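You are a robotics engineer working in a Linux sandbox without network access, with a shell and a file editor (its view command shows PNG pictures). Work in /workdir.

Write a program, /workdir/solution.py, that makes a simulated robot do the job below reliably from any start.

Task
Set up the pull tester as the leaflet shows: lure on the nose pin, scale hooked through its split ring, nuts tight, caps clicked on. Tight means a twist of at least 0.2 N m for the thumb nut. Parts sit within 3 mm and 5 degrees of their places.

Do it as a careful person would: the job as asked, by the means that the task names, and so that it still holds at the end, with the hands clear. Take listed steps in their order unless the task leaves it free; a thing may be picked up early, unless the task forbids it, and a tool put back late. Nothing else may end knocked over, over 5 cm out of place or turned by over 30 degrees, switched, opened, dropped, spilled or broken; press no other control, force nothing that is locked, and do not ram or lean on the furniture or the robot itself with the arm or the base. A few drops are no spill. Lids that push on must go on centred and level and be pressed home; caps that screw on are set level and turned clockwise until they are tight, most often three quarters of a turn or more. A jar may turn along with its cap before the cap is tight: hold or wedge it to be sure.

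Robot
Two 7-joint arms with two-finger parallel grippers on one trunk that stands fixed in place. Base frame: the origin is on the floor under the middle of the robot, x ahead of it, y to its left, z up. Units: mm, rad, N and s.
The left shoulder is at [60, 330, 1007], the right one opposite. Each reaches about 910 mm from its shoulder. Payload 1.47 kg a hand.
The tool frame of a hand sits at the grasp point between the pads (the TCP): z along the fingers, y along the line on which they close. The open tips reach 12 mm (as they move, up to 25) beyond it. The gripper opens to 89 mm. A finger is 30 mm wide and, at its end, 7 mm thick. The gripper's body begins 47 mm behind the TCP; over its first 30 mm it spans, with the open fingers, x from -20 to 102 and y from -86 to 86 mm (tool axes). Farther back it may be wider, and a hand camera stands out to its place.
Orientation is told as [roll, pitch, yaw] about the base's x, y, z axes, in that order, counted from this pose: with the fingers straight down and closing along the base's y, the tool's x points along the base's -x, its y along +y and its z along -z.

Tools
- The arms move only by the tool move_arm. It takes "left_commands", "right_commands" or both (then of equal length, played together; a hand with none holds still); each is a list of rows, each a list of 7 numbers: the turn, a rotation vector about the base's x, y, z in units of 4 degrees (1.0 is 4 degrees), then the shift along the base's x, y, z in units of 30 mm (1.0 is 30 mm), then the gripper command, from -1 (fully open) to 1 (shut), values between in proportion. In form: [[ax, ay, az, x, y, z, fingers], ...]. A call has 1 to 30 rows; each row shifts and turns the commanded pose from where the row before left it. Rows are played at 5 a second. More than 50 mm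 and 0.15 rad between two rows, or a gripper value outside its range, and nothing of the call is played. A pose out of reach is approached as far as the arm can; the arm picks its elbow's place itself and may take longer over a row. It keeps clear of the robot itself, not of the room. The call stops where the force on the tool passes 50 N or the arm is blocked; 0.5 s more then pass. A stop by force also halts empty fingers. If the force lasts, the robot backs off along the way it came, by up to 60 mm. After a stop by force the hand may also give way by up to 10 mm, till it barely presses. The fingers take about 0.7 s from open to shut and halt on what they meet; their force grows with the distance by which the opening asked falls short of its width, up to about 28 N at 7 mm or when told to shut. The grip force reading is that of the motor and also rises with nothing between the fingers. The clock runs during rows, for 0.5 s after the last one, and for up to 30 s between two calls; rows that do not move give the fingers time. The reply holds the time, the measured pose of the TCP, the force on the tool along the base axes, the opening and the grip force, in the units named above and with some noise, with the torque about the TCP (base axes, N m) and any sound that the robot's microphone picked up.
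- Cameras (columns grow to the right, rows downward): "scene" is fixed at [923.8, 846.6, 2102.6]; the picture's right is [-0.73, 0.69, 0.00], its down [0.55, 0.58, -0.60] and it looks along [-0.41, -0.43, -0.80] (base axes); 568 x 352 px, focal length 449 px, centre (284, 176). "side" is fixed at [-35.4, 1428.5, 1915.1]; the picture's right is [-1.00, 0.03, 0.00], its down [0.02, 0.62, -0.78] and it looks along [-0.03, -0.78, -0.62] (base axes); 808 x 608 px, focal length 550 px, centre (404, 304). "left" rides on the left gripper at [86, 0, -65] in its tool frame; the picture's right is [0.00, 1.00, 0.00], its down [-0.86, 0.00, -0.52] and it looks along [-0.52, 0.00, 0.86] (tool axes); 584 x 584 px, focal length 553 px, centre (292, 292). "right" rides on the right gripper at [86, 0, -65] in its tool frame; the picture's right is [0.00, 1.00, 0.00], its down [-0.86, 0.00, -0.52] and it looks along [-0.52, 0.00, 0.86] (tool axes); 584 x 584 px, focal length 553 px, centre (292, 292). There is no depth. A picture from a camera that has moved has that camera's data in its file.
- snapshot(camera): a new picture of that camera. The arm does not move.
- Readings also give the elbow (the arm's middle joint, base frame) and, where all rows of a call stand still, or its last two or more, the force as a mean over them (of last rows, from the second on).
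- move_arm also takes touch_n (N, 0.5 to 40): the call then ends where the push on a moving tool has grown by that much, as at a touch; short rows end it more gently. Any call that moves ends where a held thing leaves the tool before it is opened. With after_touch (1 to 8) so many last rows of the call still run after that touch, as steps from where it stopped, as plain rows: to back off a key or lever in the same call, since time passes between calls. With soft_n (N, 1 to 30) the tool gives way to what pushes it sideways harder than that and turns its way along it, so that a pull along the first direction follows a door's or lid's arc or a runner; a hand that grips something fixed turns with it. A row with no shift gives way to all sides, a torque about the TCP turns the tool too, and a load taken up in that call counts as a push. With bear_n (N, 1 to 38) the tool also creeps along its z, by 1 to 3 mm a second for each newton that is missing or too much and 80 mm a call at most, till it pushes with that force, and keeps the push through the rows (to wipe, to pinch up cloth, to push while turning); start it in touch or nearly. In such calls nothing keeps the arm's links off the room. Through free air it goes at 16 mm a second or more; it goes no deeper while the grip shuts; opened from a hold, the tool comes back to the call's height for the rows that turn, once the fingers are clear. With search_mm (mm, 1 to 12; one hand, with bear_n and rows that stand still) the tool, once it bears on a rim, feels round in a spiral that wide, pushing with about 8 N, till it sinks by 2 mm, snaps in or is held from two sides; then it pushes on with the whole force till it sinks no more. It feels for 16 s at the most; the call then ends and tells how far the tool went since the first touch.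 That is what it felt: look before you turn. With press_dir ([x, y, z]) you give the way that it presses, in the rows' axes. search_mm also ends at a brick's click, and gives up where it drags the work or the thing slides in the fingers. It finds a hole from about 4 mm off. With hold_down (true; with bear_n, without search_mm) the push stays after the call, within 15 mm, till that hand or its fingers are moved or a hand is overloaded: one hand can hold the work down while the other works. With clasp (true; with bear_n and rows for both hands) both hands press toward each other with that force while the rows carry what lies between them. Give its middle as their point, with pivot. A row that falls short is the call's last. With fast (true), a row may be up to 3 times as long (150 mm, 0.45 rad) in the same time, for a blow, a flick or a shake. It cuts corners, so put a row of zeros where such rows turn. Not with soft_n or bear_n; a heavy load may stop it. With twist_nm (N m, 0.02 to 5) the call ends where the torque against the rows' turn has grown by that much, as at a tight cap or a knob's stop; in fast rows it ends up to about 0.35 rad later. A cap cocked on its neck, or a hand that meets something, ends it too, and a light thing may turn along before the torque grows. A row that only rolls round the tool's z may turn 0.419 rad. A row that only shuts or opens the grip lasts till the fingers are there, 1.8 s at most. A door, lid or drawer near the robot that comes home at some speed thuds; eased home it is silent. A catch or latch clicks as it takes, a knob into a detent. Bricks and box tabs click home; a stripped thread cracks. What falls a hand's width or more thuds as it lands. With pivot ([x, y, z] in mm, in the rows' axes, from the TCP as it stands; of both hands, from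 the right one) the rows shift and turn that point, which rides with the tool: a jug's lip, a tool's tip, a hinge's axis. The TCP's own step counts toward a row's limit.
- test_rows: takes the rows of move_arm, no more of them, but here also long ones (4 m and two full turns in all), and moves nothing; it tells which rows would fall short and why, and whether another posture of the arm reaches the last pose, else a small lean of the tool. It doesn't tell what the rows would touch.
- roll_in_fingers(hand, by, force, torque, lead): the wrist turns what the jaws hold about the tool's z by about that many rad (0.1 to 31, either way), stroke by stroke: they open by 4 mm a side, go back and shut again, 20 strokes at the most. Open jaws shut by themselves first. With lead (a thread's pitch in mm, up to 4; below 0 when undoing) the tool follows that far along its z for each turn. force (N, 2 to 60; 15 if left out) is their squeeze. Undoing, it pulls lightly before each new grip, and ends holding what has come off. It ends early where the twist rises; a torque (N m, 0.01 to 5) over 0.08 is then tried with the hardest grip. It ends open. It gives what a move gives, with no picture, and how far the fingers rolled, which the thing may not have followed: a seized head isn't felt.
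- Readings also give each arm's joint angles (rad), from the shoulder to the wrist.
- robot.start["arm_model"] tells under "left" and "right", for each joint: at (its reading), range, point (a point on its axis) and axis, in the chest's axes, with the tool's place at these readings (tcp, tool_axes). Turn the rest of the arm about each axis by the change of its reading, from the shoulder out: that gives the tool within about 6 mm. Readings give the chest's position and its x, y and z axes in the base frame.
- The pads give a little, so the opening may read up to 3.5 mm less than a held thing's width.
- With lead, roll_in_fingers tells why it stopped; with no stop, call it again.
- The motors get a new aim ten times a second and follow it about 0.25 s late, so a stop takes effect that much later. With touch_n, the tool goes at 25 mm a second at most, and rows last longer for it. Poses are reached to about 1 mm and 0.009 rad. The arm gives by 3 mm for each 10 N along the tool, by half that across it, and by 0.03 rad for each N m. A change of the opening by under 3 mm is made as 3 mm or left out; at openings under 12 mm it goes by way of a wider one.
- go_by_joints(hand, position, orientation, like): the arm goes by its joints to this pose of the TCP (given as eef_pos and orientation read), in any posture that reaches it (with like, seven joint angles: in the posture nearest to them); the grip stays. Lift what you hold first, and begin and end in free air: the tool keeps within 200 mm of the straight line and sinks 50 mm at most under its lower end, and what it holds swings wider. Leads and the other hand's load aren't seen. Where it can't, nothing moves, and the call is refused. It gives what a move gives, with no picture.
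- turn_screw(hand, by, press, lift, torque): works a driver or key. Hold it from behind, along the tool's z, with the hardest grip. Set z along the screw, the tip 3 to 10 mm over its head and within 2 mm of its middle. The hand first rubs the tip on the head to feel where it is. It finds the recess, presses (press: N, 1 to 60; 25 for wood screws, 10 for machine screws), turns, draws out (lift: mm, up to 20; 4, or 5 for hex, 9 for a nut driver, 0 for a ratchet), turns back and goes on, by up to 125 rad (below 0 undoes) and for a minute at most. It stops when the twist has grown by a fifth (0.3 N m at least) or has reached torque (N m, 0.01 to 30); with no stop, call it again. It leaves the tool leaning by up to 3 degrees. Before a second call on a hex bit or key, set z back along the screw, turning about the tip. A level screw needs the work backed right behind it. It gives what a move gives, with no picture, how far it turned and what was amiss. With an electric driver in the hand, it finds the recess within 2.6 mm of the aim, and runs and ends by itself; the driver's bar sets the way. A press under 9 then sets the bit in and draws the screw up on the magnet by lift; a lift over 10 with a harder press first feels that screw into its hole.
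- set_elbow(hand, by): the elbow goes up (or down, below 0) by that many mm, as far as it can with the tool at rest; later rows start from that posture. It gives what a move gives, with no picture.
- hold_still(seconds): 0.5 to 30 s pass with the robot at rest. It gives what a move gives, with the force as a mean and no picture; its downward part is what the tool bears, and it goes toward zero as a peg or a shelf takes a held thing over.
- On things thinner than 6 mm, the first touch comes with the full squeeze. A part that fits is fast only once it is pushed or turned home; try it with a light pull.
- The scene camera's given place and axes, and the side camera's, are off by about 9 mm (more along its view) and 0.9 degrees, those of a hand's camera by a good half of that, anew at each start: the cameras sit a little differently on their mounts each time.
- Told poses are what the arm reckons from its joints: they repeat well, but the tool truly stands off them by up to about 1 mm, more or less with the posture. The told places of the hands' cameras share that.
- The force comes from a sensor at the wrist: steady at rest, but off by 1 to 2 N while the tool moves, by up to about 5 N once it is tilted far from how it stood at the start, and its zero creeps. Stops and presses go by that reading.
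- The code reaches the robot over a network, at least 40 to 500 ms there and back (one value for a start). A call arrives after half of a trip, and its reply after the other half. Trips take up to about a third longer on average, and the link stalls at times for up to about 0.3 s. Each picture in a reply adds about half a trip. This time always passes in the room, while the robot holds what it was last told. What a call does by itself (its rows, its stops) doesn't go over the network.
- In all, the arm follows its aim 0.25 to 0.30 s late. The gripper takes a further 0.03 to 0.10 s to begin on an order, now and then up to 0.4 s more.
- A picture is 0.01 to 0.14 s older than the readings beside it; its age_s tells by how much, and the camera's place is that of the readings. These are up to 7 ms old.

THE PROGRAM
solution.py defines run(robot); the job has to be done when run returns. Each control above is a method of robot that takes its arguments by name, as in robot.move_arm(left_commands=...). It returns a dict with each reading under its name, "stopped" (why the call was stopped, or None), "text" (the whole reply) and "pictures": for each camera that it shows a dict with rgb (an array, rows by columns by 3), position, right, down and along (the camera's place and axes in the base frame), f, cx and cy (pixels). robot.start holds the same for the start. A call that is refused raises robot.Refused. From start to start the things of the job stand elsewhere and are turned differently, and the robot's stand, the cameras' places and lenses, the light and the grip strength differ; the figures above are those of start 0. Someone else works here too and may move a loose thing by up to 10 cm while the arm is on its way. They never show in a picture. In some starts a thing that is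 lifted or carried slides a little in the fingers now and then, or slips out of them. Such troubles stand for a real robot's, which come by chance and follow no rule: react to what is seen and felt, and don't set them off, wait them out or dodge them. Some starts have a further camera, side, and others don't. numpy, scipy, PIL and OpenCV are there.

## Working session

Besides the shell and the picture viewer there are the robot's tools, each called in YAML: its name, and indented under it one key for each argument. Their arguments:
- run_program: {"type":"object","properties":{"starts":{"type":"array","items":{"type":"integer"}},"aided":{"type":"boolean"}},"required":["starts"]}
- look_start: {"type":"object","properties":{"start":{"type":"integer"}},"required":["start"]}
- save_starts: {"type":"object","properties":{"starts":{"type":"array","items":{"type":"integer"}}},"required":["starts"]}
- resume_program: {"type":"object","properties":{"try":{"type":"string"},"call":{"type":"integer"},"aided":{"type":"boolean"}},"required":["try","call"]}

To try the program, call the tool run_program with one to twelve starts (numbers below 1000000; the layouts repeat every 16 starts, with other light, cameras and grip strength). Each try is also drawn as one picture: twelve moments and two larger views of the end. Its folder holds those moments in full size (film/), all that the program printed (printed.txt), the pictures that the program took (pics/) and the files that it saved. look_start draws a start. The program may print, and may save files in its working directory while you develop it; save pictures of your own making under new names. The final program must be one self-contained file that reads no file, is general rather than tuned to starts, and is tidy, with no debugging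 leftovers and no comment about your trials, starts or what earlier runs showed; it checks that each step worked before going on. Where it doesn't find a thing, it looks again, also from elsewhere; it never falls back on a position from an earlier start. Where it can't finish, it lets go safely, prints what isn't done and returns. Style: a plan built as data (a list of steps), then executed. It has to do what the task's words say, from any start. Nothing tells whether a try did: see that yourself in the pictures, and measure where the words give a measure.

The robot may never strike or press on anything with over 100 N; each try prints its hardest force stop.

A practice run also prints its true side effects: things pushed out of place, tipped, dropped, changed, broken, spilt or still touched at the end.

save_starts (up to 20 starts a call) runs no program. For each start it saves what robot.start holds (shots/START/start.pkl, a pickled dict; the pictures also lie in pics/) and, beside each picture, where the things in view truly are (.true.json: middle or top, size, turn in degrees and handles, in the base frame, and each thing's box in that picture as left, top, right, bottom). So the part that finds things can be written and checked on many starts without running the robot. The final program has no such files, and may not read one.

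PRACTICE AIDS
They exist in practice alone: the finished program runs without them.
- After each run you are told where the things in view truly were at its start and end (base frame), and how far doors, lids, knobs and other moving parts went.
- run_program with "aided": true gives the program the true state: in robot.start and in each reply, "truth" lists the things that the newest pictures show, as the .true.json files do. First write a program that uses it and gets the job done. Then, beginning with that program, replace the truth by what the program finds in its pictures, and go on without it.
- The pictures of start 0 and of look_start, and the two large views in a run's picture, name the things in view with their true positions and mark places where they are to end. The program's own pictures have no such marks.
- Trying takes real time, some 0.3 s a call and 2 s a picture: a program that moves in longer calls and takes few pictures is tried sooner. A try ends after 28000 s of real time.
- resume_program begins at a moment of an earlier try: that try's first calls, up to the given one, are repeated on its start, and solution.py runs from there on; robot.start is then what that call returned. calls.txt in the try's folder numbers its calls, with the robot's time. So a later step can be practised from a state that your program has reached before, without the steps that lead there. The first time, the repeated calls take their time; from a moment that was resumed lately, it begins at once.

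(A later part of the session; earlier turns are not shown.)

```bash
cd /workdir; cat src/d_search.py
```

```text
# ---------------------------------------------------------------------------
# Finding things by their colours
# ---------------------------------------------------------------------------

# Against the board's grey, as logarithms: lightness, red over green, green over blue; then the spread of each.
COLOURS = {
    'wood': [(0.0, 0.28, 0.40, 0.3, 0.045, 0.06), (-0.35, 0.37, 0.47, 0.5, 0.06, 0.09)],
    'grey': [(-0.03, 0.0, 0.0, 0.1, 0.035, 0.035), (-0.03, 0.0, 0.0, 0.17, 0.035, 0.035)],
    'blue': [(-0.2, -0.10, -0.11, 0.25, 0.05, 0.05)],
    'cloth': [(-0.45, -0.42, -0.10, 0.35, 0.12, 0.07)],
    'white': [(0.9, 0.0, 0.05, 0.2, 0.05, 0.06), (0.3, 0.06, 0.11, 0.4, 0.04, 0.05)],
    'black': [(-1.3, 0.04, 0.03, 0.45, 0.08, 0.09), (-1.4, 0.17, 0.19, 0.35, 0.07, 0.08),
              (-0.65, 0.03, 0.02, 0.22, 0.03, 0.03)],
    'steel': [(-0.8, -0.1, -0.1, 0.5, 0.15, 0.15), (0.6, 0.0, 0.0, 0.5, 0.05, 0.06),
              (-0.1, 0.06, 0.08, 0.45, 0.06, 0.08)],
    'paper': [(0.45, 0.10, 0.14, 0.3, 0.05, 0.05), (-0.9, -0.02, 0.02, 0.45, 0.12, 0.14)],
    'red': [(-0.65, 1.53, 0.12, 0.4, 0.18, 0.08)],
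    'orange': [(0.2, 0.76, 0.54, 0.2, 0.11, 0.09), (-0.3, 0.93, 0.74, 0.45, 0.09, 0.13)],
    'amber': [(-0.4, 0.64, 0.78, 0.35, 0.13, 0.17), (-0.55, 0.74, 1.1, 0.35, 0.09, 0.18)],
    'brass': [(-0.3, 0.40, 1.2, 0.4, 0.06, 0.2), (0.85, 0.0, 0.6, 0.2, 0.06, 0.3),
              (0.45, 0.18, 1.08, 0.25, 0.12, 0.2), (-1.1, 0.42, 1.05, 0.35, 0.13, 0.32)],
    'dial': [(0.6, 0.14, 0.6, 0.2, 0.07, 0.15), (0.2, 0.27, 0.98, 0.3, 0.08, 0.16), (-0.6, 0.35, 1.0, 0.5, 0.1, 0.3)],
    'yellow': [(0.3, 0.25, 1.15, 0.2, 0.08, 0.22), (-0.25, 0.35, 1.37, 0.45, 0.06, 0.18)],
    'belly': [(-0.25, 0.21, 0.8, 0.35, 0.16, 0.14), (-1.0, 0.1, 0.45, 0.6, 0.15, 0.28)],
    'back': [(-1.3, -0.22, 0.39, 0.45, 0.2, 0.18), (-1.5, 0.0, 0.1, 0.5, 0.1, 0.1)],
}
SHINY = ('brass', 'dial', 'steel')
NEUTRAL = ('grey', 'black')     # their lightness counts against that of the board close by
CONVINCING = 0.55               # the share of a part's edges that the pictures bear out
TABLE_HEIGHT = 740.0
WORKSPACE = ((700, 0), (420, 850))


@functools.lru_cache(16)
def colour_odds(view, room):
    """For each colour, a picture of the log odds (within -2 and 2) that a pixel has it."""
    r, g, b = np.log(np.float32(view.small / view.lens.grey + 0.08)).transpose(2, 0, 1)
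    light = (r + g + b) / 3
    plain = np.exp(3 * light - 200 * ((r - g) ** 2 + (g - b) ** 2)) * (light < 0.45)
    shade = light - cv2.blur(plain * light, (75, 75)) / (cv2.blur(plain, (75, 75)) + 0.02)

    def density(name, row):
        redness = np.where(view.small[..., 0] > 248, np.maximum(r - g, row[1]), r - g)      # red burns out first
        features = zip((shade if name in NEUTRAL else light, redness, g - b), row, row[3:])
        return np.exp(-0.5 * sum(((f - mean) / spread) ** 2 for f, mean, spread in features)) / math.prod(row[3:])

    likely = {name: sum(density(name, row) for row in rows) / len(rows) for name, rows in COLOURS.items()}
    board, bed = (np.float32(view.cover(thing.shape.solids, thing.T, 2)) for thing in (room.board, room.bed))
    common = {'wood': 1 - 0.9 * board, 'grey': board, 'blue': bed, 'cloth': 0.3 * (1 - board)}
    shares = {name: likely[name] * common.get(name, 0.04) for name in COLOURS}
    total = sum(shares.values())
    odds = {name: np.float16(np.clip(np.log((likely[name] + 0.01) / (total - shares[name] + 1)), -2, 2))
            for name in COLOURS}
    for name in SHINY:
        odds[name][(view.small.min(-1) > 175) & (r + g + b > 1.5) & (odds[name] < 1)] = 1
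    odds['any'] = np.zeros(r.shape, np.float16)
    return odds


class Grid:
    """Square cells on the table."""

    def __init__(self, middle, half, cell):
        self.origin, self.cell = np.subtract(middle[:2], half), cell
        self.shape = tuple(int(2 * h / cell) + 1 for h in half)

    def points(self, z):
        cells = np.indices(self.shape).transpose(1, 2, 0)
        return np.dstack([self.origin + cells * self.cell, np.full(self.shape, z)])

    def index(self, points):
        cells = np.rint((points[..., :2] - self.origin) / self.cell).astype(int)
        return np.clip(cells[..., 0], 0, self.shape[0] - 1), np.clip(cells[..., 1], 0, self.shape[1] - 1)

    def chart(self, views, pictures, z):
        """The mean of the views' pictures over the level z, and where it is known; the last channel weighs them."""
        points = self.points(z)
        total = sum(cv2.remap(picture, np.float32(view.project(points) / 2 - 0.25), None, cv2.INTER_LINEAR)
                    for view, picture in zip(views, pictures))
        return total[..., :-1] / np.maximum(total[..., -1:], 1), np.minimum(total[..., -1], 1)


class Ground(Grid):
    """The height of the table and of these things on it."""

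    def __init__(self, table, things):
        super().__init__(*WORKSPACE, 1.0)
        self.table, self.grown = table, {0: np.full(self.shape, table, np.float32)}
        for thing in things:
            for corners, planes in thing.shape.solids:
                self.add(apply(thing.T, corners), planes @ inv(thing.T))
            wires = apply(thing.T, thing.shape.rounds[:, :3])
            np.maximum.at(self.grown[0], self.index(wires), wires[:, 2])

    def add(self, corners, planes):
        cells = np.column_stack(self.index(corners))
        low, high = cells.min(0), cells.max(0) + 1
        inside = np.zeros(high - low, np.uint8)
        cv2.fillConvexPoly(inside, cv2.convexHull(np.int32(cells - low)[:, ::-1]), 1)
        x, y = (self.origin[i] + np.arange(low[i], high[i]) for i in range(2))
        top = np.min([-(a * x[:, None] + b * y + d) / c for a, b, c, d in planes if c > 0.2], axis=0)
        window = self.grown[0][low[0]:high[0], low[1]:high[1]]
        np.maximum(window, inside * np.clip(top, corners[:, 2].min(), corners[:, 2].max()), out=window)

    def height(self, points, grow=0):
        """The height under the points, with all outlines grown (or shrunk) by so many mm."""
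        if grow not in self.grown:
            self.grown[grow] = (cv2.dilate if grow > 0 else cv2.erode)(self.grown[0], disc(abs(grow)))
        return self.grown[grow][self.index(points)]

    def gap(self, points, grow=0):
        """By how much the lowest of the points (last axis but one) clears the ground."""
        return (points[..., 2] - self.height(points, grow)).min(-1)

    def space(self, room):
        """For each cell, how far the bare table or the bare board reaches around it."""
        if 'space' not in self.grown:
            bare = cv2.erode(np.uint8(room.bare), disc(4))[room.grid.index(self.points(0))]
            levels = (bare & (np.abs(self.grown[0] - z) < 0.5) for z in (room.table, room.table + BOARD_THICKNESS))
            self.grown['space'] = sum(cv2.distanceTransform(level, cv2.DIST_L2, 3) for level in levels)
        return self.grown['space']

    def drop(self, points, poses, grow=-4):
        return shifted(poses, -self.gap(apply(poses, points), grow)[..., None] * EZ)


def disc(radius):
    return cv2.getStructuringElement(cv2.MORPH_ELLIPSE, (2 * radius + 1,) * 2)


def slide(chart, template):
    return cv2.filter2D(np.float32(chart), -1, np.float32(template), borderType=cv2.BORDER_CONSTANT)


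def find_board(views):
    """The pose of the board, which with the bed on it is the one large thing that is not the table's warm colour."""
    grid, pictures = Grid(*WORKSPACE, 4.0), []
    for view in views:
        warmth = np.log((view.small[..., 0] + 6.0) / (view.small[..., 2] + 6.0))
        shown = ~view.fingers(6)
        cold = np.clip(np.percentile(warmth[shown], 85) - warmth, 0, 1)
        pictures.append(np.float32(np.dstack([cold * shown, shown])))
    cold, known = grid.chart(views, pictures, TABLE_HEIGHT + 15)
    best, cells = (0, None), Grid((0, 0), (280, 400), grid.cell).points(0)
    for yaw in np.radians(np.arange(-24, 25, 3)):
        local = cells @ rot(yaw * EZ)
        on_board = (np.abs(local[..., :2]) < (120, 350)).all(-1)
        on_bed = (np.abs(local - BED_ON_BOARD)[..., :2] < (50, 180)).all(-1)
        template = 0.66 * on_board + 0.3 * on_bed
        gain = 2 * slide(cold[..., 0], template) - slide(known, template ** 2)
        share = gain.max() / (template ** 2).sum()
        if share > best[0]:
            place = grid.points(TABLE_HEIGHT + BOARD_THICKNESS)[np.unravel_index(gain.argmax(), gain.shape)]
            best = (share, pose(place, rot(yaw * EZ)))
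    return best[1] if best[0] > 0.45 else None


def board_grey(views, board, bed):
    points = apply(board.T, board.shape.patches[(board.shape.colours == 'grey') & (board.shape.patches[:, 5] > 0), :3])
    samples = []
    for view in views:
        pixels = view.project(points)
        u, v = (pixels[view.inside(pixels, 10) & ~view.hidden(points, [bed])] / 2).astype(int).T
        samples.append(view.small[v, u])
    return np.median(np.vstack(samples), axis=0)


class Room:
    """All that has been found: the furniture of the job, the parts, and the stretch of table that parts may lie on."""

    def __init__(self, board, bed):
        self.board, self.bed, self.things = board, bed, [board, bed]
        self.table = board.T[2, 3] - BOARD_THICKNESS
        self.grid = Grid(*WORKSPACE, 4.0)
        self.bare = np.ones(self.grid.shape, bool)

    def without(self, thing):
        return [other for other in self.things if other is not thing]

    def fixed(self):
        return [thing for thing in self.things if thing.home is not None or not thing.kind.holds]

    def loose(self):
        return [thing for thing in self.things if thing.home is None and thing.kind.holds]

    def move_bed(self, T):
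        self.bed.T = T
        for thing in self.things:
            if thing.home is not None:
                thing.T = T @ thing.home

    def level(self):
        """Takes the heights of board, table and leaflet from the bed, whose edges are the sharpest."""
        self.table = self.bed.T[2, 3] - BED_THICKNESS - BOARD_THICKNESS
        for thing in self.without(self.bed):
            thing.T[2, 3] = self.table + BOARD_THICKNESS * (thing is self.board)

    def add_leaflet(self, views):
        behind = self.board.T @ pose([(255, y, -BOARD_THICKNESS) for y in (-120, 0, 120)])
        leaflet = Thing(LEAFLET, Search(LEAFLET, views, self, []).climb(behind, 22, 0.06, 0, 11)[0])
        fit(views, {leaflet: [5, 5, 0.01, 1e-4, 1e-4, 0.03]}, self.things, ROUGH)
        self.things.append(leaflet)

    def chart_table(self, views):
        """Keeps the board and the wood around it, and so leaves out the floor, the wall and large things."""
        pictures = []
        for view in views:
            covers = [view.cover(thing.shape.solids, thing.T, 2) for thing in self.fixed()]
            shown = ~np.any([view.fingers(2), *covers], axis=0)
            pictures.append(np.float32(np.dstack([(colour_odds(view, self)['wood'] > 0) * shown, shown])))
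        wood = self.grid.chart(views, pictures, self.table)[0][..., 0] > 0.4
        wood = cv2.morphologyEx(np.uint8(wood), cv2.MORPH_OPEN, disc(2)) > 0
        on_board = (np.abs(apply(inv(self.board.T), self.grid.points(0))[..., :2]) < (135, 365)).all(-1)
        self.bare = cv2.erode(cv2.morphologyEx(np.uint8(wood | on_board), cv2.MORPH_CLOSE, disc(12)), disc(1)) > 0

    def off_table(self, view):
        v, u = np.indices(view.small.shape[:2]) * 2 + 0.5
        rays = np.dstack([u - view.centre[0], v - view.centre[1], np.full(u.shape, view.f)]) @ view.T[:3, :3].T
        hits = view.eye + rays * (self.table - view.eye[2]) / np.minimum(rays[..., 2:], -1)
        return ~self.bare[self.grid.index(hits)]


class Search:
    """What some views say about where a part of one kind may be, the other things being where they are.

    Parts that are fitted higher over the bed than `level` lie on it, and not under it."""

    def __init__(self, kind, views, room, others, level=math.inf):
        self.kind, self.room, self.others = kind, room, others
        self.ground = Ground(room.table, [thing for thing in room.fixed()
                                          if thing in others and (thing.home is None or thing.home[2, 3] < level)])
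        self.names, codes = np.unique(kind.shape.colours, return_inverse=True)
        self.least = 0.42 if 'black' in self.names else 0.27        # shadows pass for black
        self.random = np.random.default_rng(0)
        areas, count = kind.shape.patches[:, 6], 2000 if kind is LEAFLET else 240
        picked = np.searchsorted(np.cumsum(areas), (np.arange(count) + self.random.random(count)) / count * areas.sum())
        self.patches, self.codes, self.area = kind.shape.patches[picked], codes[picked], areas.sum() / count
        self.pictures = {view: self.evidence(view) for view in views}
        self.backdrops = {}

    def evidence(self, view):
        """The odds for each of the part's colours, and as last channel how much a pixel counts."""
        odds = colour_odds(view, self.room)
        picture = np.float32(np.dstack([odds[name] for name in self.names] + [odds['any'] + 1]))
        for thing in self.others:
            if thing.kind is not BOARD and view.inside(view.project(thing.middle), -400):
                taken = view.cover(thing.shape.solids[thing.kind is BED:], thing.T, 2)
                if thing in self.room.fixed() and thing.kind is not LEAFLET:
                    theirs = np.max([odds[name][taken] for name in set(thing.shape.colours) - {'any'}], axis=0)
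                    taken[taken] = theirs > picture[taken, :-1][:, self.names != 'any'].max(-1) - 1
                picture[taken] = np.append(np.full(len(self.names), -0.1), 0.2)
        picture[view.fingers(2) | self.room.off_table(view)] = 0
        picture[[0, -1]] = picture[:, [0, -1]] = 0
        return picture

    def backdrop(self, view):
        """Points on the edges of the other things, and how plainly this view shows each."""
        if view not in self.backdrops:
            found = [Edges(view, thing, self.others, 3) for thing in self.others if thing.kind is not LEAFLET]
            points = [apply(edges.thing.T, edges.points) for edges in found]
            plainness = [(edges.misses(0.7)[1] - 0.25) * np.minimum(edges.weights, 1) for edges in found]
            self.backdrops[view] = np.vstack([np.zeros((0, 3)), *points]), np.concatenate([[], *plainness])
        return self.backdrops[view]

    def seen_through(self, thing, view):
        """How much shows of other things' edges that the part would hide."""
        points, plainness = self.backdrop(view)
        return max(plainness[view.hidden(points, [thing])].sum(), 0)

    def seeing(self, points):
        return [view for view in self.pictures if view.inside(view.project(points), 5).any()]

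    def weigh(self, poses):
        """For each pose: the mean odds over what shows, the area that a view shows, and the share that is seen."""
        points = apply(poses, self.patches[:, :3])
        normals = self.patches[:, 3:6] @ np.swapaxes(poses[..., :3, :3], -1, -2)
        odds, area, looks = np.zeros((3,) + points.shape[:-1])
        for view in self.seeing(points[..., ::24, :]):
            facing = np.maximum(dot(normals, unit(view.eye - points)), 0) * self.area
            u, v = np.moveaxis(np.clip(view.project(points) / 2 + 0.25, 0, view.size // 2 - 1).astype(int), -1, 0)
            counts = self.pictures[view][v, u, -1]
            odds += self.pictures[view][v, u, self.codes] * facing
            area += counts * facing
            looks += counts
        odds, area = dot(odds, 1 / np.maximum(looks, 1)), dot(area, 1 / np.maximum(looks, 1))
        return odds / np.maximum(area, 1), area, np.minimum(looks, 1).mean(-1)

    def score(self, poses):
        odds, area, _ = self.weigh(poses)
        return np.sqrt(area) * (odds - 1 + np.cos(self.kind.leaning(poses)))

    def climb(self, poses, shift, turn, tilt, rounds):
        """Improves each pose by trying many near it, and nearer with each round. Returns them best first."""
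        parents = np.repeat(poses[:, None], 4, axis=1)
        for narrow in 0.75 ** np.arange(rounds):
            tried = np.tile(parents, (1, 9, 1, 1))
            steps = self.random.normal(size=tried.shape[:2] + (6,)) * narrow * [shift, shift, 0, tilt, tilt, turn]
            steps *= self.random.random(steps.shape) < 0.6
            steps[:, :4] = 0
            tried = shifted(turned(tried, steps[..., 3:], apply(tried, self.kind.middle)), steps[..., :3])
            tried = self.ground.drop(self.kind.shape.skin, tried)
            scores = self.score(tried)
            parents = np.take_along_axis(tried, np.argsort(-scores, axis=1)[:, :4, None, None], axis=1)
        return parents[np.argsort(-scores.max(1)), 0]

    def guesses(self, middle, half):
        """For the strongest patches of the part's telling colours: the part lying there in each of its ways."""
        kind, grid = self.kind, Grid(middle, half, 4.0)
        telling = ~np.isin(self.names, ('any', 'steel'))
        marked = self.patches[telling[self.codes], :3]
        anchor, size = marked.mean(0), norm(marked.std(0))
        pictures = [np.dstack([np.maximum(picture[..., :-1][..., telling].max(-1), 0), picture[..., -1]])
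                    for picture in self.pictures.values()]
        chart = grid.chart(self.pictures, pictures, self.room.table + 20)[0][..., 0]
        heat = cv2.GaussianBlur(chart, (0, 0), 0.6 * size / grid.cell, borderType=cv2.BORDER_CONSTANT)
        peaks = np.argwhere((heat == cv2.dilate(heat, disc(4))) & (heat > max(0.08, 0.25 * heat.max())))
        found, R = [], rot(np.outer(np.arange(24) * PI / 12, EZ)) @ np.array(kind.rests)[:, None]
        for peak in sorted(peaks, key=lambda peak: -heat[tuple(peak)])[:10]:
            spot = np.append(grid.origin + grid.cell * peak, 0)
            poses = self.ground.drop(kind.shape.skin, pose(spot - R @ anchor, R))
            scores = self.score(poses)
            found.append((scores.max(), poses[np.arange(len(poses)), scores.argmax(1)]))
        return [poses for _, poses in sorted(found, key=lambda pair: -pair[0])]

    def rested(self, T):
        """The pose that the part tips into from this one, its middle staying over the same spot."""
        turns = np.arange(13) * 2.4
        ways = np.column_stack([np.cos(turns), np.sin(turns), 0 * turns]) * (turns > 0)[:, None]
        angle = 0.06
        for _ in range(30):
            tried = self.ground.drop(self.kind.shape.cloud, turned(T, angle * ways, apply(T, self.kind.middle)), -1)
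            best = (apply(tried, self.kind.middle)[:, 2] + 0.02 * (turns > 0)).argmin()
            T, angle, ways = tried[best], angle * (1 if best else 0.5), ways @ rot(0.3 * EZ)
            if angle < 0.01:
                break
        return T

    def sharpen(self, T, passes, resting):
        """The part fitted to the edges near that pose, with marks for the fit."""
        thing = Thing(self.kind, self.rested(self.kind.levelled(T)) if resting else T)
        views = self.seeing(apply(T, thing.shape.hull))
        flat = resting and self.kind.leaning(thing.T) < 0.04
        if flat:
            thing.T = self.ground.drop(thing.shape.cloud, self.kind.levelled(thing.T), -1)
        rise, tilt = (0.01 if self.kind.sheet else 0.2, 0.002) if flat else (0.7, 0.04) if resting else (2, 0.1)
        fit(views, {thing: [3, 3, rise, tilt, tilt, 0.2]}, self.others, passes)
        borne, due = support(views, thing, self.others)
        borne -= 2 * sum(self.seen_through(thing, view) for view in views)
        odds, area, _ = self.weigh(thing.T)
        cloud = apply(thing.T, thing.shape.cloud)
        afloat = max(self.ground.gap(cloud, -1), -self.ground.gap(cloud, -4))
        thing.odds, thing.borne, thing.resting = odds, borne / max(due, 40), resting
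        thing.merit = (((1 + 0.06 * resting) * borne - 0.33 * due) / max(len(views), 1) + 0.015 * odds * area
                       - 2 * np.clip(afloat - 1, 0, 3) + 2 * thing.T[2, 2])
        return thing

    def best_of(self, poses, ways, *rivals):
        things = [self.sharpen(T, ROUGH[1:] + FINE, resting) for T in poses for resting in ways]
        return max(things + list(rivals), key=operator.attrgetter('merit'))

    def settle(self, poses):
        """The best of these poses and of others turned from it."""
        pair = [self.best_of(poses, [resting]) for resting in (False, True)]
        best = self.best_of([], [], *pair)
        if best.odds > 0 and best.borne > 0.15:
            if self.kind.leaning(best.T) > 0.04 or best.borne < CONVINCING:
                pair[0] = self.best_of([best.T @ shake for shake in self.kind.shakes], [False], pair[0])
            for thing in pair:
                best = self.best_of([thing.T @ twin for twin in self.kind.twins], [thing.resting], thing, best)
            best = self.best_of([best.T], (False, True), best)
        return best

    def likely(self, thing):
        return thing.odds > min(0.3, 1.8 - 4 * thing.borne) and thing.borne > self.least

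    def find(self, middle, half, known=()):
        """Goes through the spots where the part may be till it is plainly there, and else takes the likeliest."""
        found = []
        for poses in self.guesses(middle, half) or [()]:
            if len(poses):
                poses = self.climb(self.climb(poses, 6, 0.2, 0.2, 3)[:3], 3, 0.12, 0.15, 8)
                scores = self.score(poses)
                poses = poses[scores >= scores[0] - 0.3 * abs(scores[0])]
            poses, known = [*poses, *known], ()
            found += filter(self.likely, [self.settle(poses)] if poses else [])
            if any(thing.borne > CONVINCING and thing.odds > 0.7 for thing in found):
                break
        return max(found, key=operator.attrgetter('merit'), default=None)


def confirm(thing, view, room):
    """Whether one more view shows the part where its earlier views did; if so, it is fitted to them all."""
    others, again = room.without(thing), Thing(thing.kind, thing.T)
    tilt = 0.03 if thing.kind.leaning(thing.T) > 0.02 else 0.002
    fit(thing.views + [view], {again: [1, 1, 0.3, tilt, tilt, 0.02]}, others, ROUGH[1:] + FINE)
    fit([view], {again: [0.5, 0.5, 0.1, 0.002, 0.002, 0.005]}, others, ROUGH[2:] + FINE)
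    borne, due = support([view], again, others)
    odds = Search(thing.kind, [view], room, others).weigh(again.T)[0]
    thing.T = again.T
    return borne > due * (0.15 if odds > 0 else 0.42)


def find_in_hand(view, thing, others):
    """The pose of a held part. It counts as slid or turned between the pads only where the picture clearly says so."""
    axes, pads = view.tool[:3, :3], apply(view.tool, 16 * EZ)
    roll = 0.05 if thing.kind is LURE else 0.008

    def fitted(T, spreads, passes):
        guess = Thing(thing.kind, T)
        fit([view], {guess: spreads}, others, passes, axes, lying=False)
        borne, due = support([view], guess, others)
        return borne / (due + 15), due, guess.T

    share, due, still = fitted(thing.T, [0.5, 0.3, 0.5, roll, 0.01, roll], ROUGH[2:] + FINE)
    slid = max((fitted(shifted(turned(thing.T, axes @ (0, turn, 0), pads), axes @ (x, 0, z)),
                       [1.5, 0.4, 1.5, roll, 0.03, roll], ROUGH + FINE)
                for x, z, turn in np.vstack([np.zeros(3), np.diag([4, 4, 0.15]), -np.diag([4, 4, 0.15])])),
               key=operator.itemgetter(0))
    return slid[2] if slid[0] > share + 0.1 and due > 35 else still
```

```bash
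cd /workdir; cat src/f_plan.py
```

```text
# ---------------------------------------------------------------------------
# Choosing views, grasps and places to set a part down between two grasps
# ---------------------------------------------------------------------------

SLACK = 4.5     # between an open finger and the part
FOCUSES = [(580, 0), (470, 0), (520, 200), (520, -200)]     # about which parts are set down on their way
TIGHT = 0.21    # N m
PITCH = 1.0     # of the studs' thread


def facing(eyes, target, ups):
    """The poses of the tool for which the camera looks from each eye at the target."""
    along = unit(target - eyes)
    right = unit(np.cross(along, ups))
    return pose(eyes, np.stack([right, np.cross(along, right), along], -1)) @ inv(CAMERA)


def choose_view(arms, target, distance, ground, in_the_way, taken, rolled, face):
    """An arm and a pose from which it sees the target, well apart from the views already taken.

    `rolled` is the weight of having the camera turned differently about its own axis too;
    `face` is the normal of a face that is not to be seen edge on."""
    far, slant, heading, roll = (a.ravel() for a in np.meshgrid(
        (1, 1.2, 1.5, 2), (0.2, 0.45, 0.7), np.arange(12) * PI / 6, np.arange(8) * PI / 4))
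    rays = np.column_stack([np.sin(slant) * np.cos(heading), np.sin(slant) * np.sin(heading), np.cos(slant)])
    tools = facing(target + distance * far[:, None] * rays, target, rot(roll[:, None] * EZ) @ EX)
    points = apply(tools, hand_outline())
    free = (tools[:, 2, 2] < -math.cos(STEEPEST)) & (ground.gap(points, 20) > 20)
    free &= points[..., 2].min(1) > ground.table + 95
    sight = target + rays[:, None] * np.arange(15, 200, 6)[:, None]
    costs = 3 * far + 2 * np.abs(slant - 0.47) + 3 * (in_the_way.gap(sight) < 0) + np.where(free, 0, np.inf)
    costs += 5 * np.maximum(1 - np.abs(rays @ face) / 0.33, 0)
    for view in taken:
        costs += 4 * np.maximum(1 - np.arccos(np.clip(rays @ unit(view.eye - target), -1, 1)) / 0.9, 0)
        costs += rolled * np.maximum(tools[:, :3, 1] @ view.tool[:3, 1], 0)
    costs = np.array([costs + arm.strain(tools) + 1.5 * arm.parked
                      + 0.6 * np.abs(arm.joints(tools)[0] - arm.read('joint angles')).max(1) for arm in arms])
    which, best = np.unravel_index(costs.argmin(), costs.shape)
    if np.isinf(costs[which, best]):
        raise Setback('no hand can look there')
    return arms[which], tools[best]


@functools.cache
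class Grasps:
    """The ways to grip a kind of part: the tool's pose in the part's frame, the width, where the pads bear, a cost."""

    def __init__(self, kind):
        found = [grasp for hold in kind.holds for grasp in self.around(kind, *hold)]
        self.T, self.width, self.spot, self.cost = map(np.array, zip(*found))

    @staticmethod
    def around(kind, axis, width, centre, half):
        face = np.unique(np.array(list(itertools.product(np.linspace(-1, 1, 7), repeat=3))) * half, axis=0)
        boxes = np.sort(hand_boxes(width + 1, width + 2 * SLACK), axis=-1)
        cloud = thinned(kind.shape.cloud, 5) - centre
        asides = (-10, -5, 0, 5, 10) if kind.round else (-10, 0, 10)
        for y, angle in itertools.product((axis, -axis), np.arange(36) * PI / 18):
            z = rot(angle * axis) @ np.roll(axis, 1)
            R = np.stack([np.cross(y, z), y, z], 1)
            spots, body = face @ R, cloud @ R
            reaches = [(spots[:, 2].min() + depth, asides, 3) for depth in (3.2, 5, 7.5, 11, 16, 24)]
            if kind.sheet and abs(z[0]) > 0.7:      # where it lies flat, the pads' corners go down to its underside
                deepest = (kind.sheet / 2 - 0.4 - 15 * abs(R[0, 0])) / abs(z[0])
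                reaches += [(deepest - aside * R[0, 0] / z[0], [aside], 1.4) for aside in (-16, -12, 0, 12, 16)]
            for tip, xs, least in reaches:
                origins = np.outer(xs, EX) + (tip - fingertip(width)) * EZ
                near = body[(np.abs(body[:, 1]) > width / 2) | (body[:, 2] < origins[0, 2] - 45), None]
                for origin in origins if tip < spots[:, 2].max() + 8 else ():
                    inset = np.minimum(15 - np.abs(spots[:, 0] - origin[0]), tip - spots[:, 2])
                    in_the_way = ((near - origin > boxes[..., 0]) & (near - origin < boxes[..., 1])).all(-1)
                    if inset.max() > least and not in_the_way.any():
                        touched = face[inset > 0] + centre
                        spot = touched.mean(0)
                        cost = 6 / inset.max() + 4 / (2 + norm(touched.std(0))) + norm(spot - kind.middle) / 60
                        yield pose(centre + R @ origin, R), width, spot, cost


def approach(T):
    """The way along which the open fingers leave a part: as near to straight up as their planes allow."""
    return unit(EZ - T[2, 1] * T[:3, 1])


def rate_tools(arms, tools, widths, ground, rise):
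    """A cost for each arm and each pose of the tool; infinite where it can't get there, or rise from there."""
    costs = np.where(tools[:, 2, 2] < -math.cos(STEEPEST), 3 * (1 + tools[:, 2, 2]), np.inf)
    for width in np.unique(widths):
        ends, body = hand_points(width, width + 2 * SLACK)
        checks = ((hand_outline(width, width + 2 * SLACK), 0, 0.2, 0.2), (ends, 2, 0.2, 3), (body, 8, 4, 10))
        for points, grow, least, ample in checks:
            left = np.flatnonzero(np.isfinite(costs) & (widths == width))
            for some in np.array_split(left, 1 + len(left) * len(points) // 50000):
                placed = apply(tools[some], points)
                gap, crowded = ground.gap(placed, grow), grow and ground.gap(placed, grow + 7) < -8
                costs[some] += np.where(gap > least, np.maximum(1 - gap / ample, 0) + 6 * (gap < 1.2) + crowded, np.inf)
    left, costs = np.isfinite(costs), np.tile(costs, (len(arms), 1))
    costs[:, left] += [np.maximum(arm.strain(tools[left]), arm.strain(shifted(tools[left], rise * EZ))) for arm in arms]
    return costs


class Station:
    """A pose of a part, and what it costs each arm to have each grasp on it there.

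    With `askew`, the pads may also meet the part at so slight an angle that it rolls into line as they shut."""

    def __init__(self, arms, kind, T, ground, rise=25, askew=(0,)):
        grasps = Grasps(kind)
        spins, angles = np.repeat(kind.spins, len(askew), axis=0), np.tile(askew, len(kind.spins))
        tools = np.array([T @ spin @ turned(grasps.T, angle * grasps.T[:, :3, 0], grasps.spot) if angle
                          else T @ spin @ grasps.T for spin, angle in zip(spins, angles)])
        costs = rate_tools(arms, tools.reshape(-1, 4, 4), np.tile(grasps.width, len(tools)), ground, rise)
        costs = costs.reshape(len(arms), len(tools), -1) + 20 * np.abs(angles)[:, None]
        costs += 2 * np.abs(tools[..., 2, 1]) * kind.round
        best = costs.argmin(1)
        self.costs, self.poses = costs.min(1), T @ spins[best]
        self.tools = np.float32(tools[best, np.arange(len(grasps.T))])


def free_places(kind, R, room, ground, focus):
    """Poses with this tilt on flat, empty spots near the focus."""
    grid = Grid((570, 0), (130, 300), 10.0)
    spots = grid.points(0).reshape(-1, 3)
    for yaw in np.arange(0, 2 * PI, 2 * PI if kind.round and abs(R[2, 2]) > 0.9 else PI / 6):
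        poses = pose(spots - rot(yaw * EZ) @ R @ kind.middle, rot(yaw * EZ) @ R)
        space = ground.space(room)[ground.index(apply(poses, kind.shape.skin))].min(1)
        merit = np.minimum(space, 40) - np.abs(spots[:, 1] - focus[1]) / 8 - np.maximum(spots[:, 0] - focus[0], 0) / 4
        merit[space < 10] = -np.inf
        if np.isfinite(merit.max()):
            yield ground.drop(kind.shape.hull, poses[merit.argmax()], 0)


def stopovers(arms, kind, room, ground, focus):
    """(station where the part is let go, station where it then lies, cost) for each way to set it down."""
    for i, rest in enumerate(kind.rests):
        size = np.ptp(kind.shape.hull @ rest.T, axis=0)
        for T in free_places(kind, rest, room, ground, focus):
            lying = Station(arms, kind, T, ground)
            yield lying, lying, 3 + 0.5 * size[2] / size[:2].min()
            for lean in (lean for index, lean in kind.rolls if index == i):
                leaning = ground.drop(kind.shape.hull, turned(T, T[:3, :3] @ lean, apply(T, kind.middle)), 0)
                yield Station(arms, kind, leaning, ground), lying, 5


Carry = collections.namedtuple('Carry', 'arm grasp width start tool end last')


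def plan_carry(arms, thing, goal, room, last_costs, doubts, focuses):
    """The next carry on the cheapest way to the goal, which is a Station.

    Stopovers near the focuses change the grasp or the arm."""
    kind, grasps, ground = thing.kind, Grasps(thing.kind), Ground(room.table, room.without(thing))
    start = Station(arms, kind, thing.T, ground)
    if start.costs.min() > 2:
        start = Station(arms, kind, thing.T, ground, askew=(0, -0.12, 0.12))
    if np.isinf(start.costs.min()):
        raise Miss(f'no grasp fits the {kind.name} where it lies')
    grip, ways, onward = grasps.cost + doubts, [], [goal.costs + last_costs]
    totals, least = start.costs + grip + np.array(onward), (start.costs + grip).min() + (onward[0] + grip).min()
    for count, focus in enumerate(focuses):
        if totals.min() > least + (25 if count else 4):
            ways += stopovers(arms, kind, room, ground, focus)
            for _ in range(4):
                best = np.min(onward, axis=0) + grip
                onward = onward[:1] + [put.costs + cost + (get.costs + best).min() for put, get, cost in ways]
            totals = start.costs + grip + np.array(onward)
    stations = [goal] + [put for put, _, _ in ways]
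    if np.isinf(totals.min()):
        raise Miss(f'no grasp takes the {kind.name} to its place')
    where, arm, i = np.unravel_index(totals.argmin(), totals.shape)
    return Carry(arms[arm], grasps.T[i], grasps.width[i], start.poses[arm, i], start.tools[arm, i].astype(float),
                 stations[where].poses[arm, i], where == 0)


def rate_pushes(arms, points, grounds):
    """The cheapest way to have the ends of the shut fingers at these points in turn: cost, arm and tool poses."""
    lean, heading = (a.reshape(-1, 1) for a in np.meshgrid(np.arange(-4, 5) * 0.15, np.arange(24) * PI / 12))
    R = rot(heading * EZ) @ rot(lean * EY) @ DOWN
    corners = np.column_stack([-15 * np.sign(R[:, 2, 0].round(3)), 0 * lean, fingertip(0) + 0 * lean])
    tools = pose(points[:, None] - (R @ corners[..., None])[..., 0], R)
    costs = sum(rate_tools(arms, stop, np.zeros(len(R)), ground, 25) for stop, ground in zip(tools, grounds))
    which, best = np.unravel_index((costs + 0.5 * (lean[:, 0] != 0)).argmin(), costs.shape)
    return costs[which, best], arms[which], tools[:, best]


def choose_shove(arms, thing, room, random):
    """How to move a part out into the open: an arm, the first and last pose of its tool, and whether the fingertips
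    drag the part by its top or else push it from behind."""
    ground, cluttered = Ground(room.table, room.without(thing)), Ground(room.table, room.things)
    skin, cloud = apply(thing.T, thing.shape.skin), apply(thing.T, thing.shape.cloud) - thing.middle
    skin, top = skin[ground.gap(skin[:, None], -3) > -2], cloud[norm(cloud[:, :2]) < 12, 2].max()
    found = [(math.inf, None, None, None)]
    for way, length in itertools.product(rot(np.outer(np.arange(12) * PI / 6, EZ)) @ EX, (20, 40, 70)):
        path = skin + np.linspace(0, length, 12)[:, None, None] * way
        if not len(skin) or ground.gap(path, -3).min() < -2 or not room.bare[room.grid.index(path[-1])].all():
            continue
        met = cloud[np.abs(cloud @ np.cross(way, EZ)) < 10]
        rear = -(met @ way).min()
        line = thing.middle + (np.linspace(-22, length - 8, 12) - rear)[:, None] * way
        line[:, 2] = ground.height(line, 16).max() + 1.9
        means = [(True, 10, thing.middle + top * EZ + np.outer((0, length), way), ground)]
        if line[0, 2] < thing.middle[2] + met[:, 2].max() - 3:
            means.append((False, rear / 4, line[[0, -1]], cluttered))
        space = min(ground.space(room)[ground.index(path[-1])].min(), 20)
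        for drags, risk, points, at_first in means:
            cost, arm, tools = rate_pushes(arms, points, (at_first, ground))
            found.append((cost + risk - space / 2 + length / 10 + 3 * random.random(), arm, tools, drags))
    cost, *shove = min(found, key=operator.itemgetter(0))
    if np.isinf(cost):
        raise Setback(f'the {thing.kind.name} can be neither gripped nor pushed free')
    return shove


class Twister:
    """The arm and the grasp that turn the nut at this place in the least time, stroke by stroke."""

    def __init__(self, arms, place, ground):
        grasps, count = Grasps(NUT), len(NUT.spins)
        tools = ((place @ NUT.spins)[:, None] @ grasps.T).reshape(-1, 4, 4)
        costs = rate_tools(arms, tools, np.tile(grasps.width, count), ground, 35).reshape(len(arms), count, -1)
        paces = 0.095 / np.sqrt(np.maximum(norm(grasps.T[:, :2, 2]), 0.1))
        off_centre = np.abs(apply(inv(grasps.T), NUT.middle)[:, 0])     # a nut near the pads' edge works its way out
        grip, spans = grasps.cost + (off_centre / 6) ** 2, np.arange(2, 20)
        totals = np.array([np.max([np.roll(costs, i, axis=1) for i in range(span + 1)], axis=0)
                           + grip + 12 / span + 0.5 / paces for span in spans])
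        if np.isinf(totals.min()):
            raise Setback('no hand can turn the nut')
        span, arm, first, i = np.unravel_index(totals.argmin(), totals.shape)
        self.arm, self.grasp, self.width, self.pace = arms[arm], grasps.T[i], grasps.width[i], paces[i]
        self.start, self.span = place @ NUT.spins[first], spans[span] * 2 * PI / count

    def tool(self, angle):
        """The tool's pose so far into a stroke."""
        return self.start @ pose(-angle / (2 * PI) * PITCH * EZ, rot(-angle * EZ)) @ self.grasp

    def angle(self):
        D = inv(self.start) @ self.arm.T @ inv(self.grasp)
        return self.span / 2 + wrap(-math.atan2(D[1, 0], D[0, 0]) - self.span / 2)

    def turn(self, to, **options):
        angles = np.linspace(self.angle(), to, 2 + int(abs(to - self.angle()) / self.pace))[1:]
        return self.arm.play([self.tool(angle) for angle in angles], fast=bool(self.pace > 0.14), **options)

    def check_grip(self):
        if abs(self.arm.read('gripper_width') - self.width) > 3:
            raise Setback('the nut is not between the fingers')

    def grip(self):
        self.arm.fingers(0)
        self.check_grip()

    def back(self):
        self.check_grip()
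        self.arm.fingers(self.width + 2 * SLACK)
        if self.turn(0):
            raise Setback('the hand met something at the nut')

    def stroke(self, by, most):
        """Turns the nut by that angle or till the twist has grown by `most`. Tells how far, and whether it resisted."""
        self.grip()
        resisted, angle = self.turn(min(by, self.span), twist_nm=most), self.angle()
        self.back()
        return angle, resisted

    def twist(self):
        lever = (self.arm.T[:3, 3] - self.start[:3, 3]) / 1000
        return (self.arm.read('ft_torque') + np.cross(lever, self.arm.read('contact_force')))[2]

    def test(self):
        """The twist that the nut bears as the fingers go slowly over one of its flats."""
        idle, loaded = [], []
        for _ in range(3):
            self.arm.stay()
            idle.append(self.twist())
        self.grip()
        for angle in np.linspace(0.08, min(self.span, 0.7), 9):
            self.turn(angle)
            loaded.append(self.twist())
            if loaded[-1] > np.mean(idle) + 2 * TIGHT:
                break
        self.back()
        return np.mean(sorted(loaded)[-2:]) - np.mean(idle)
```

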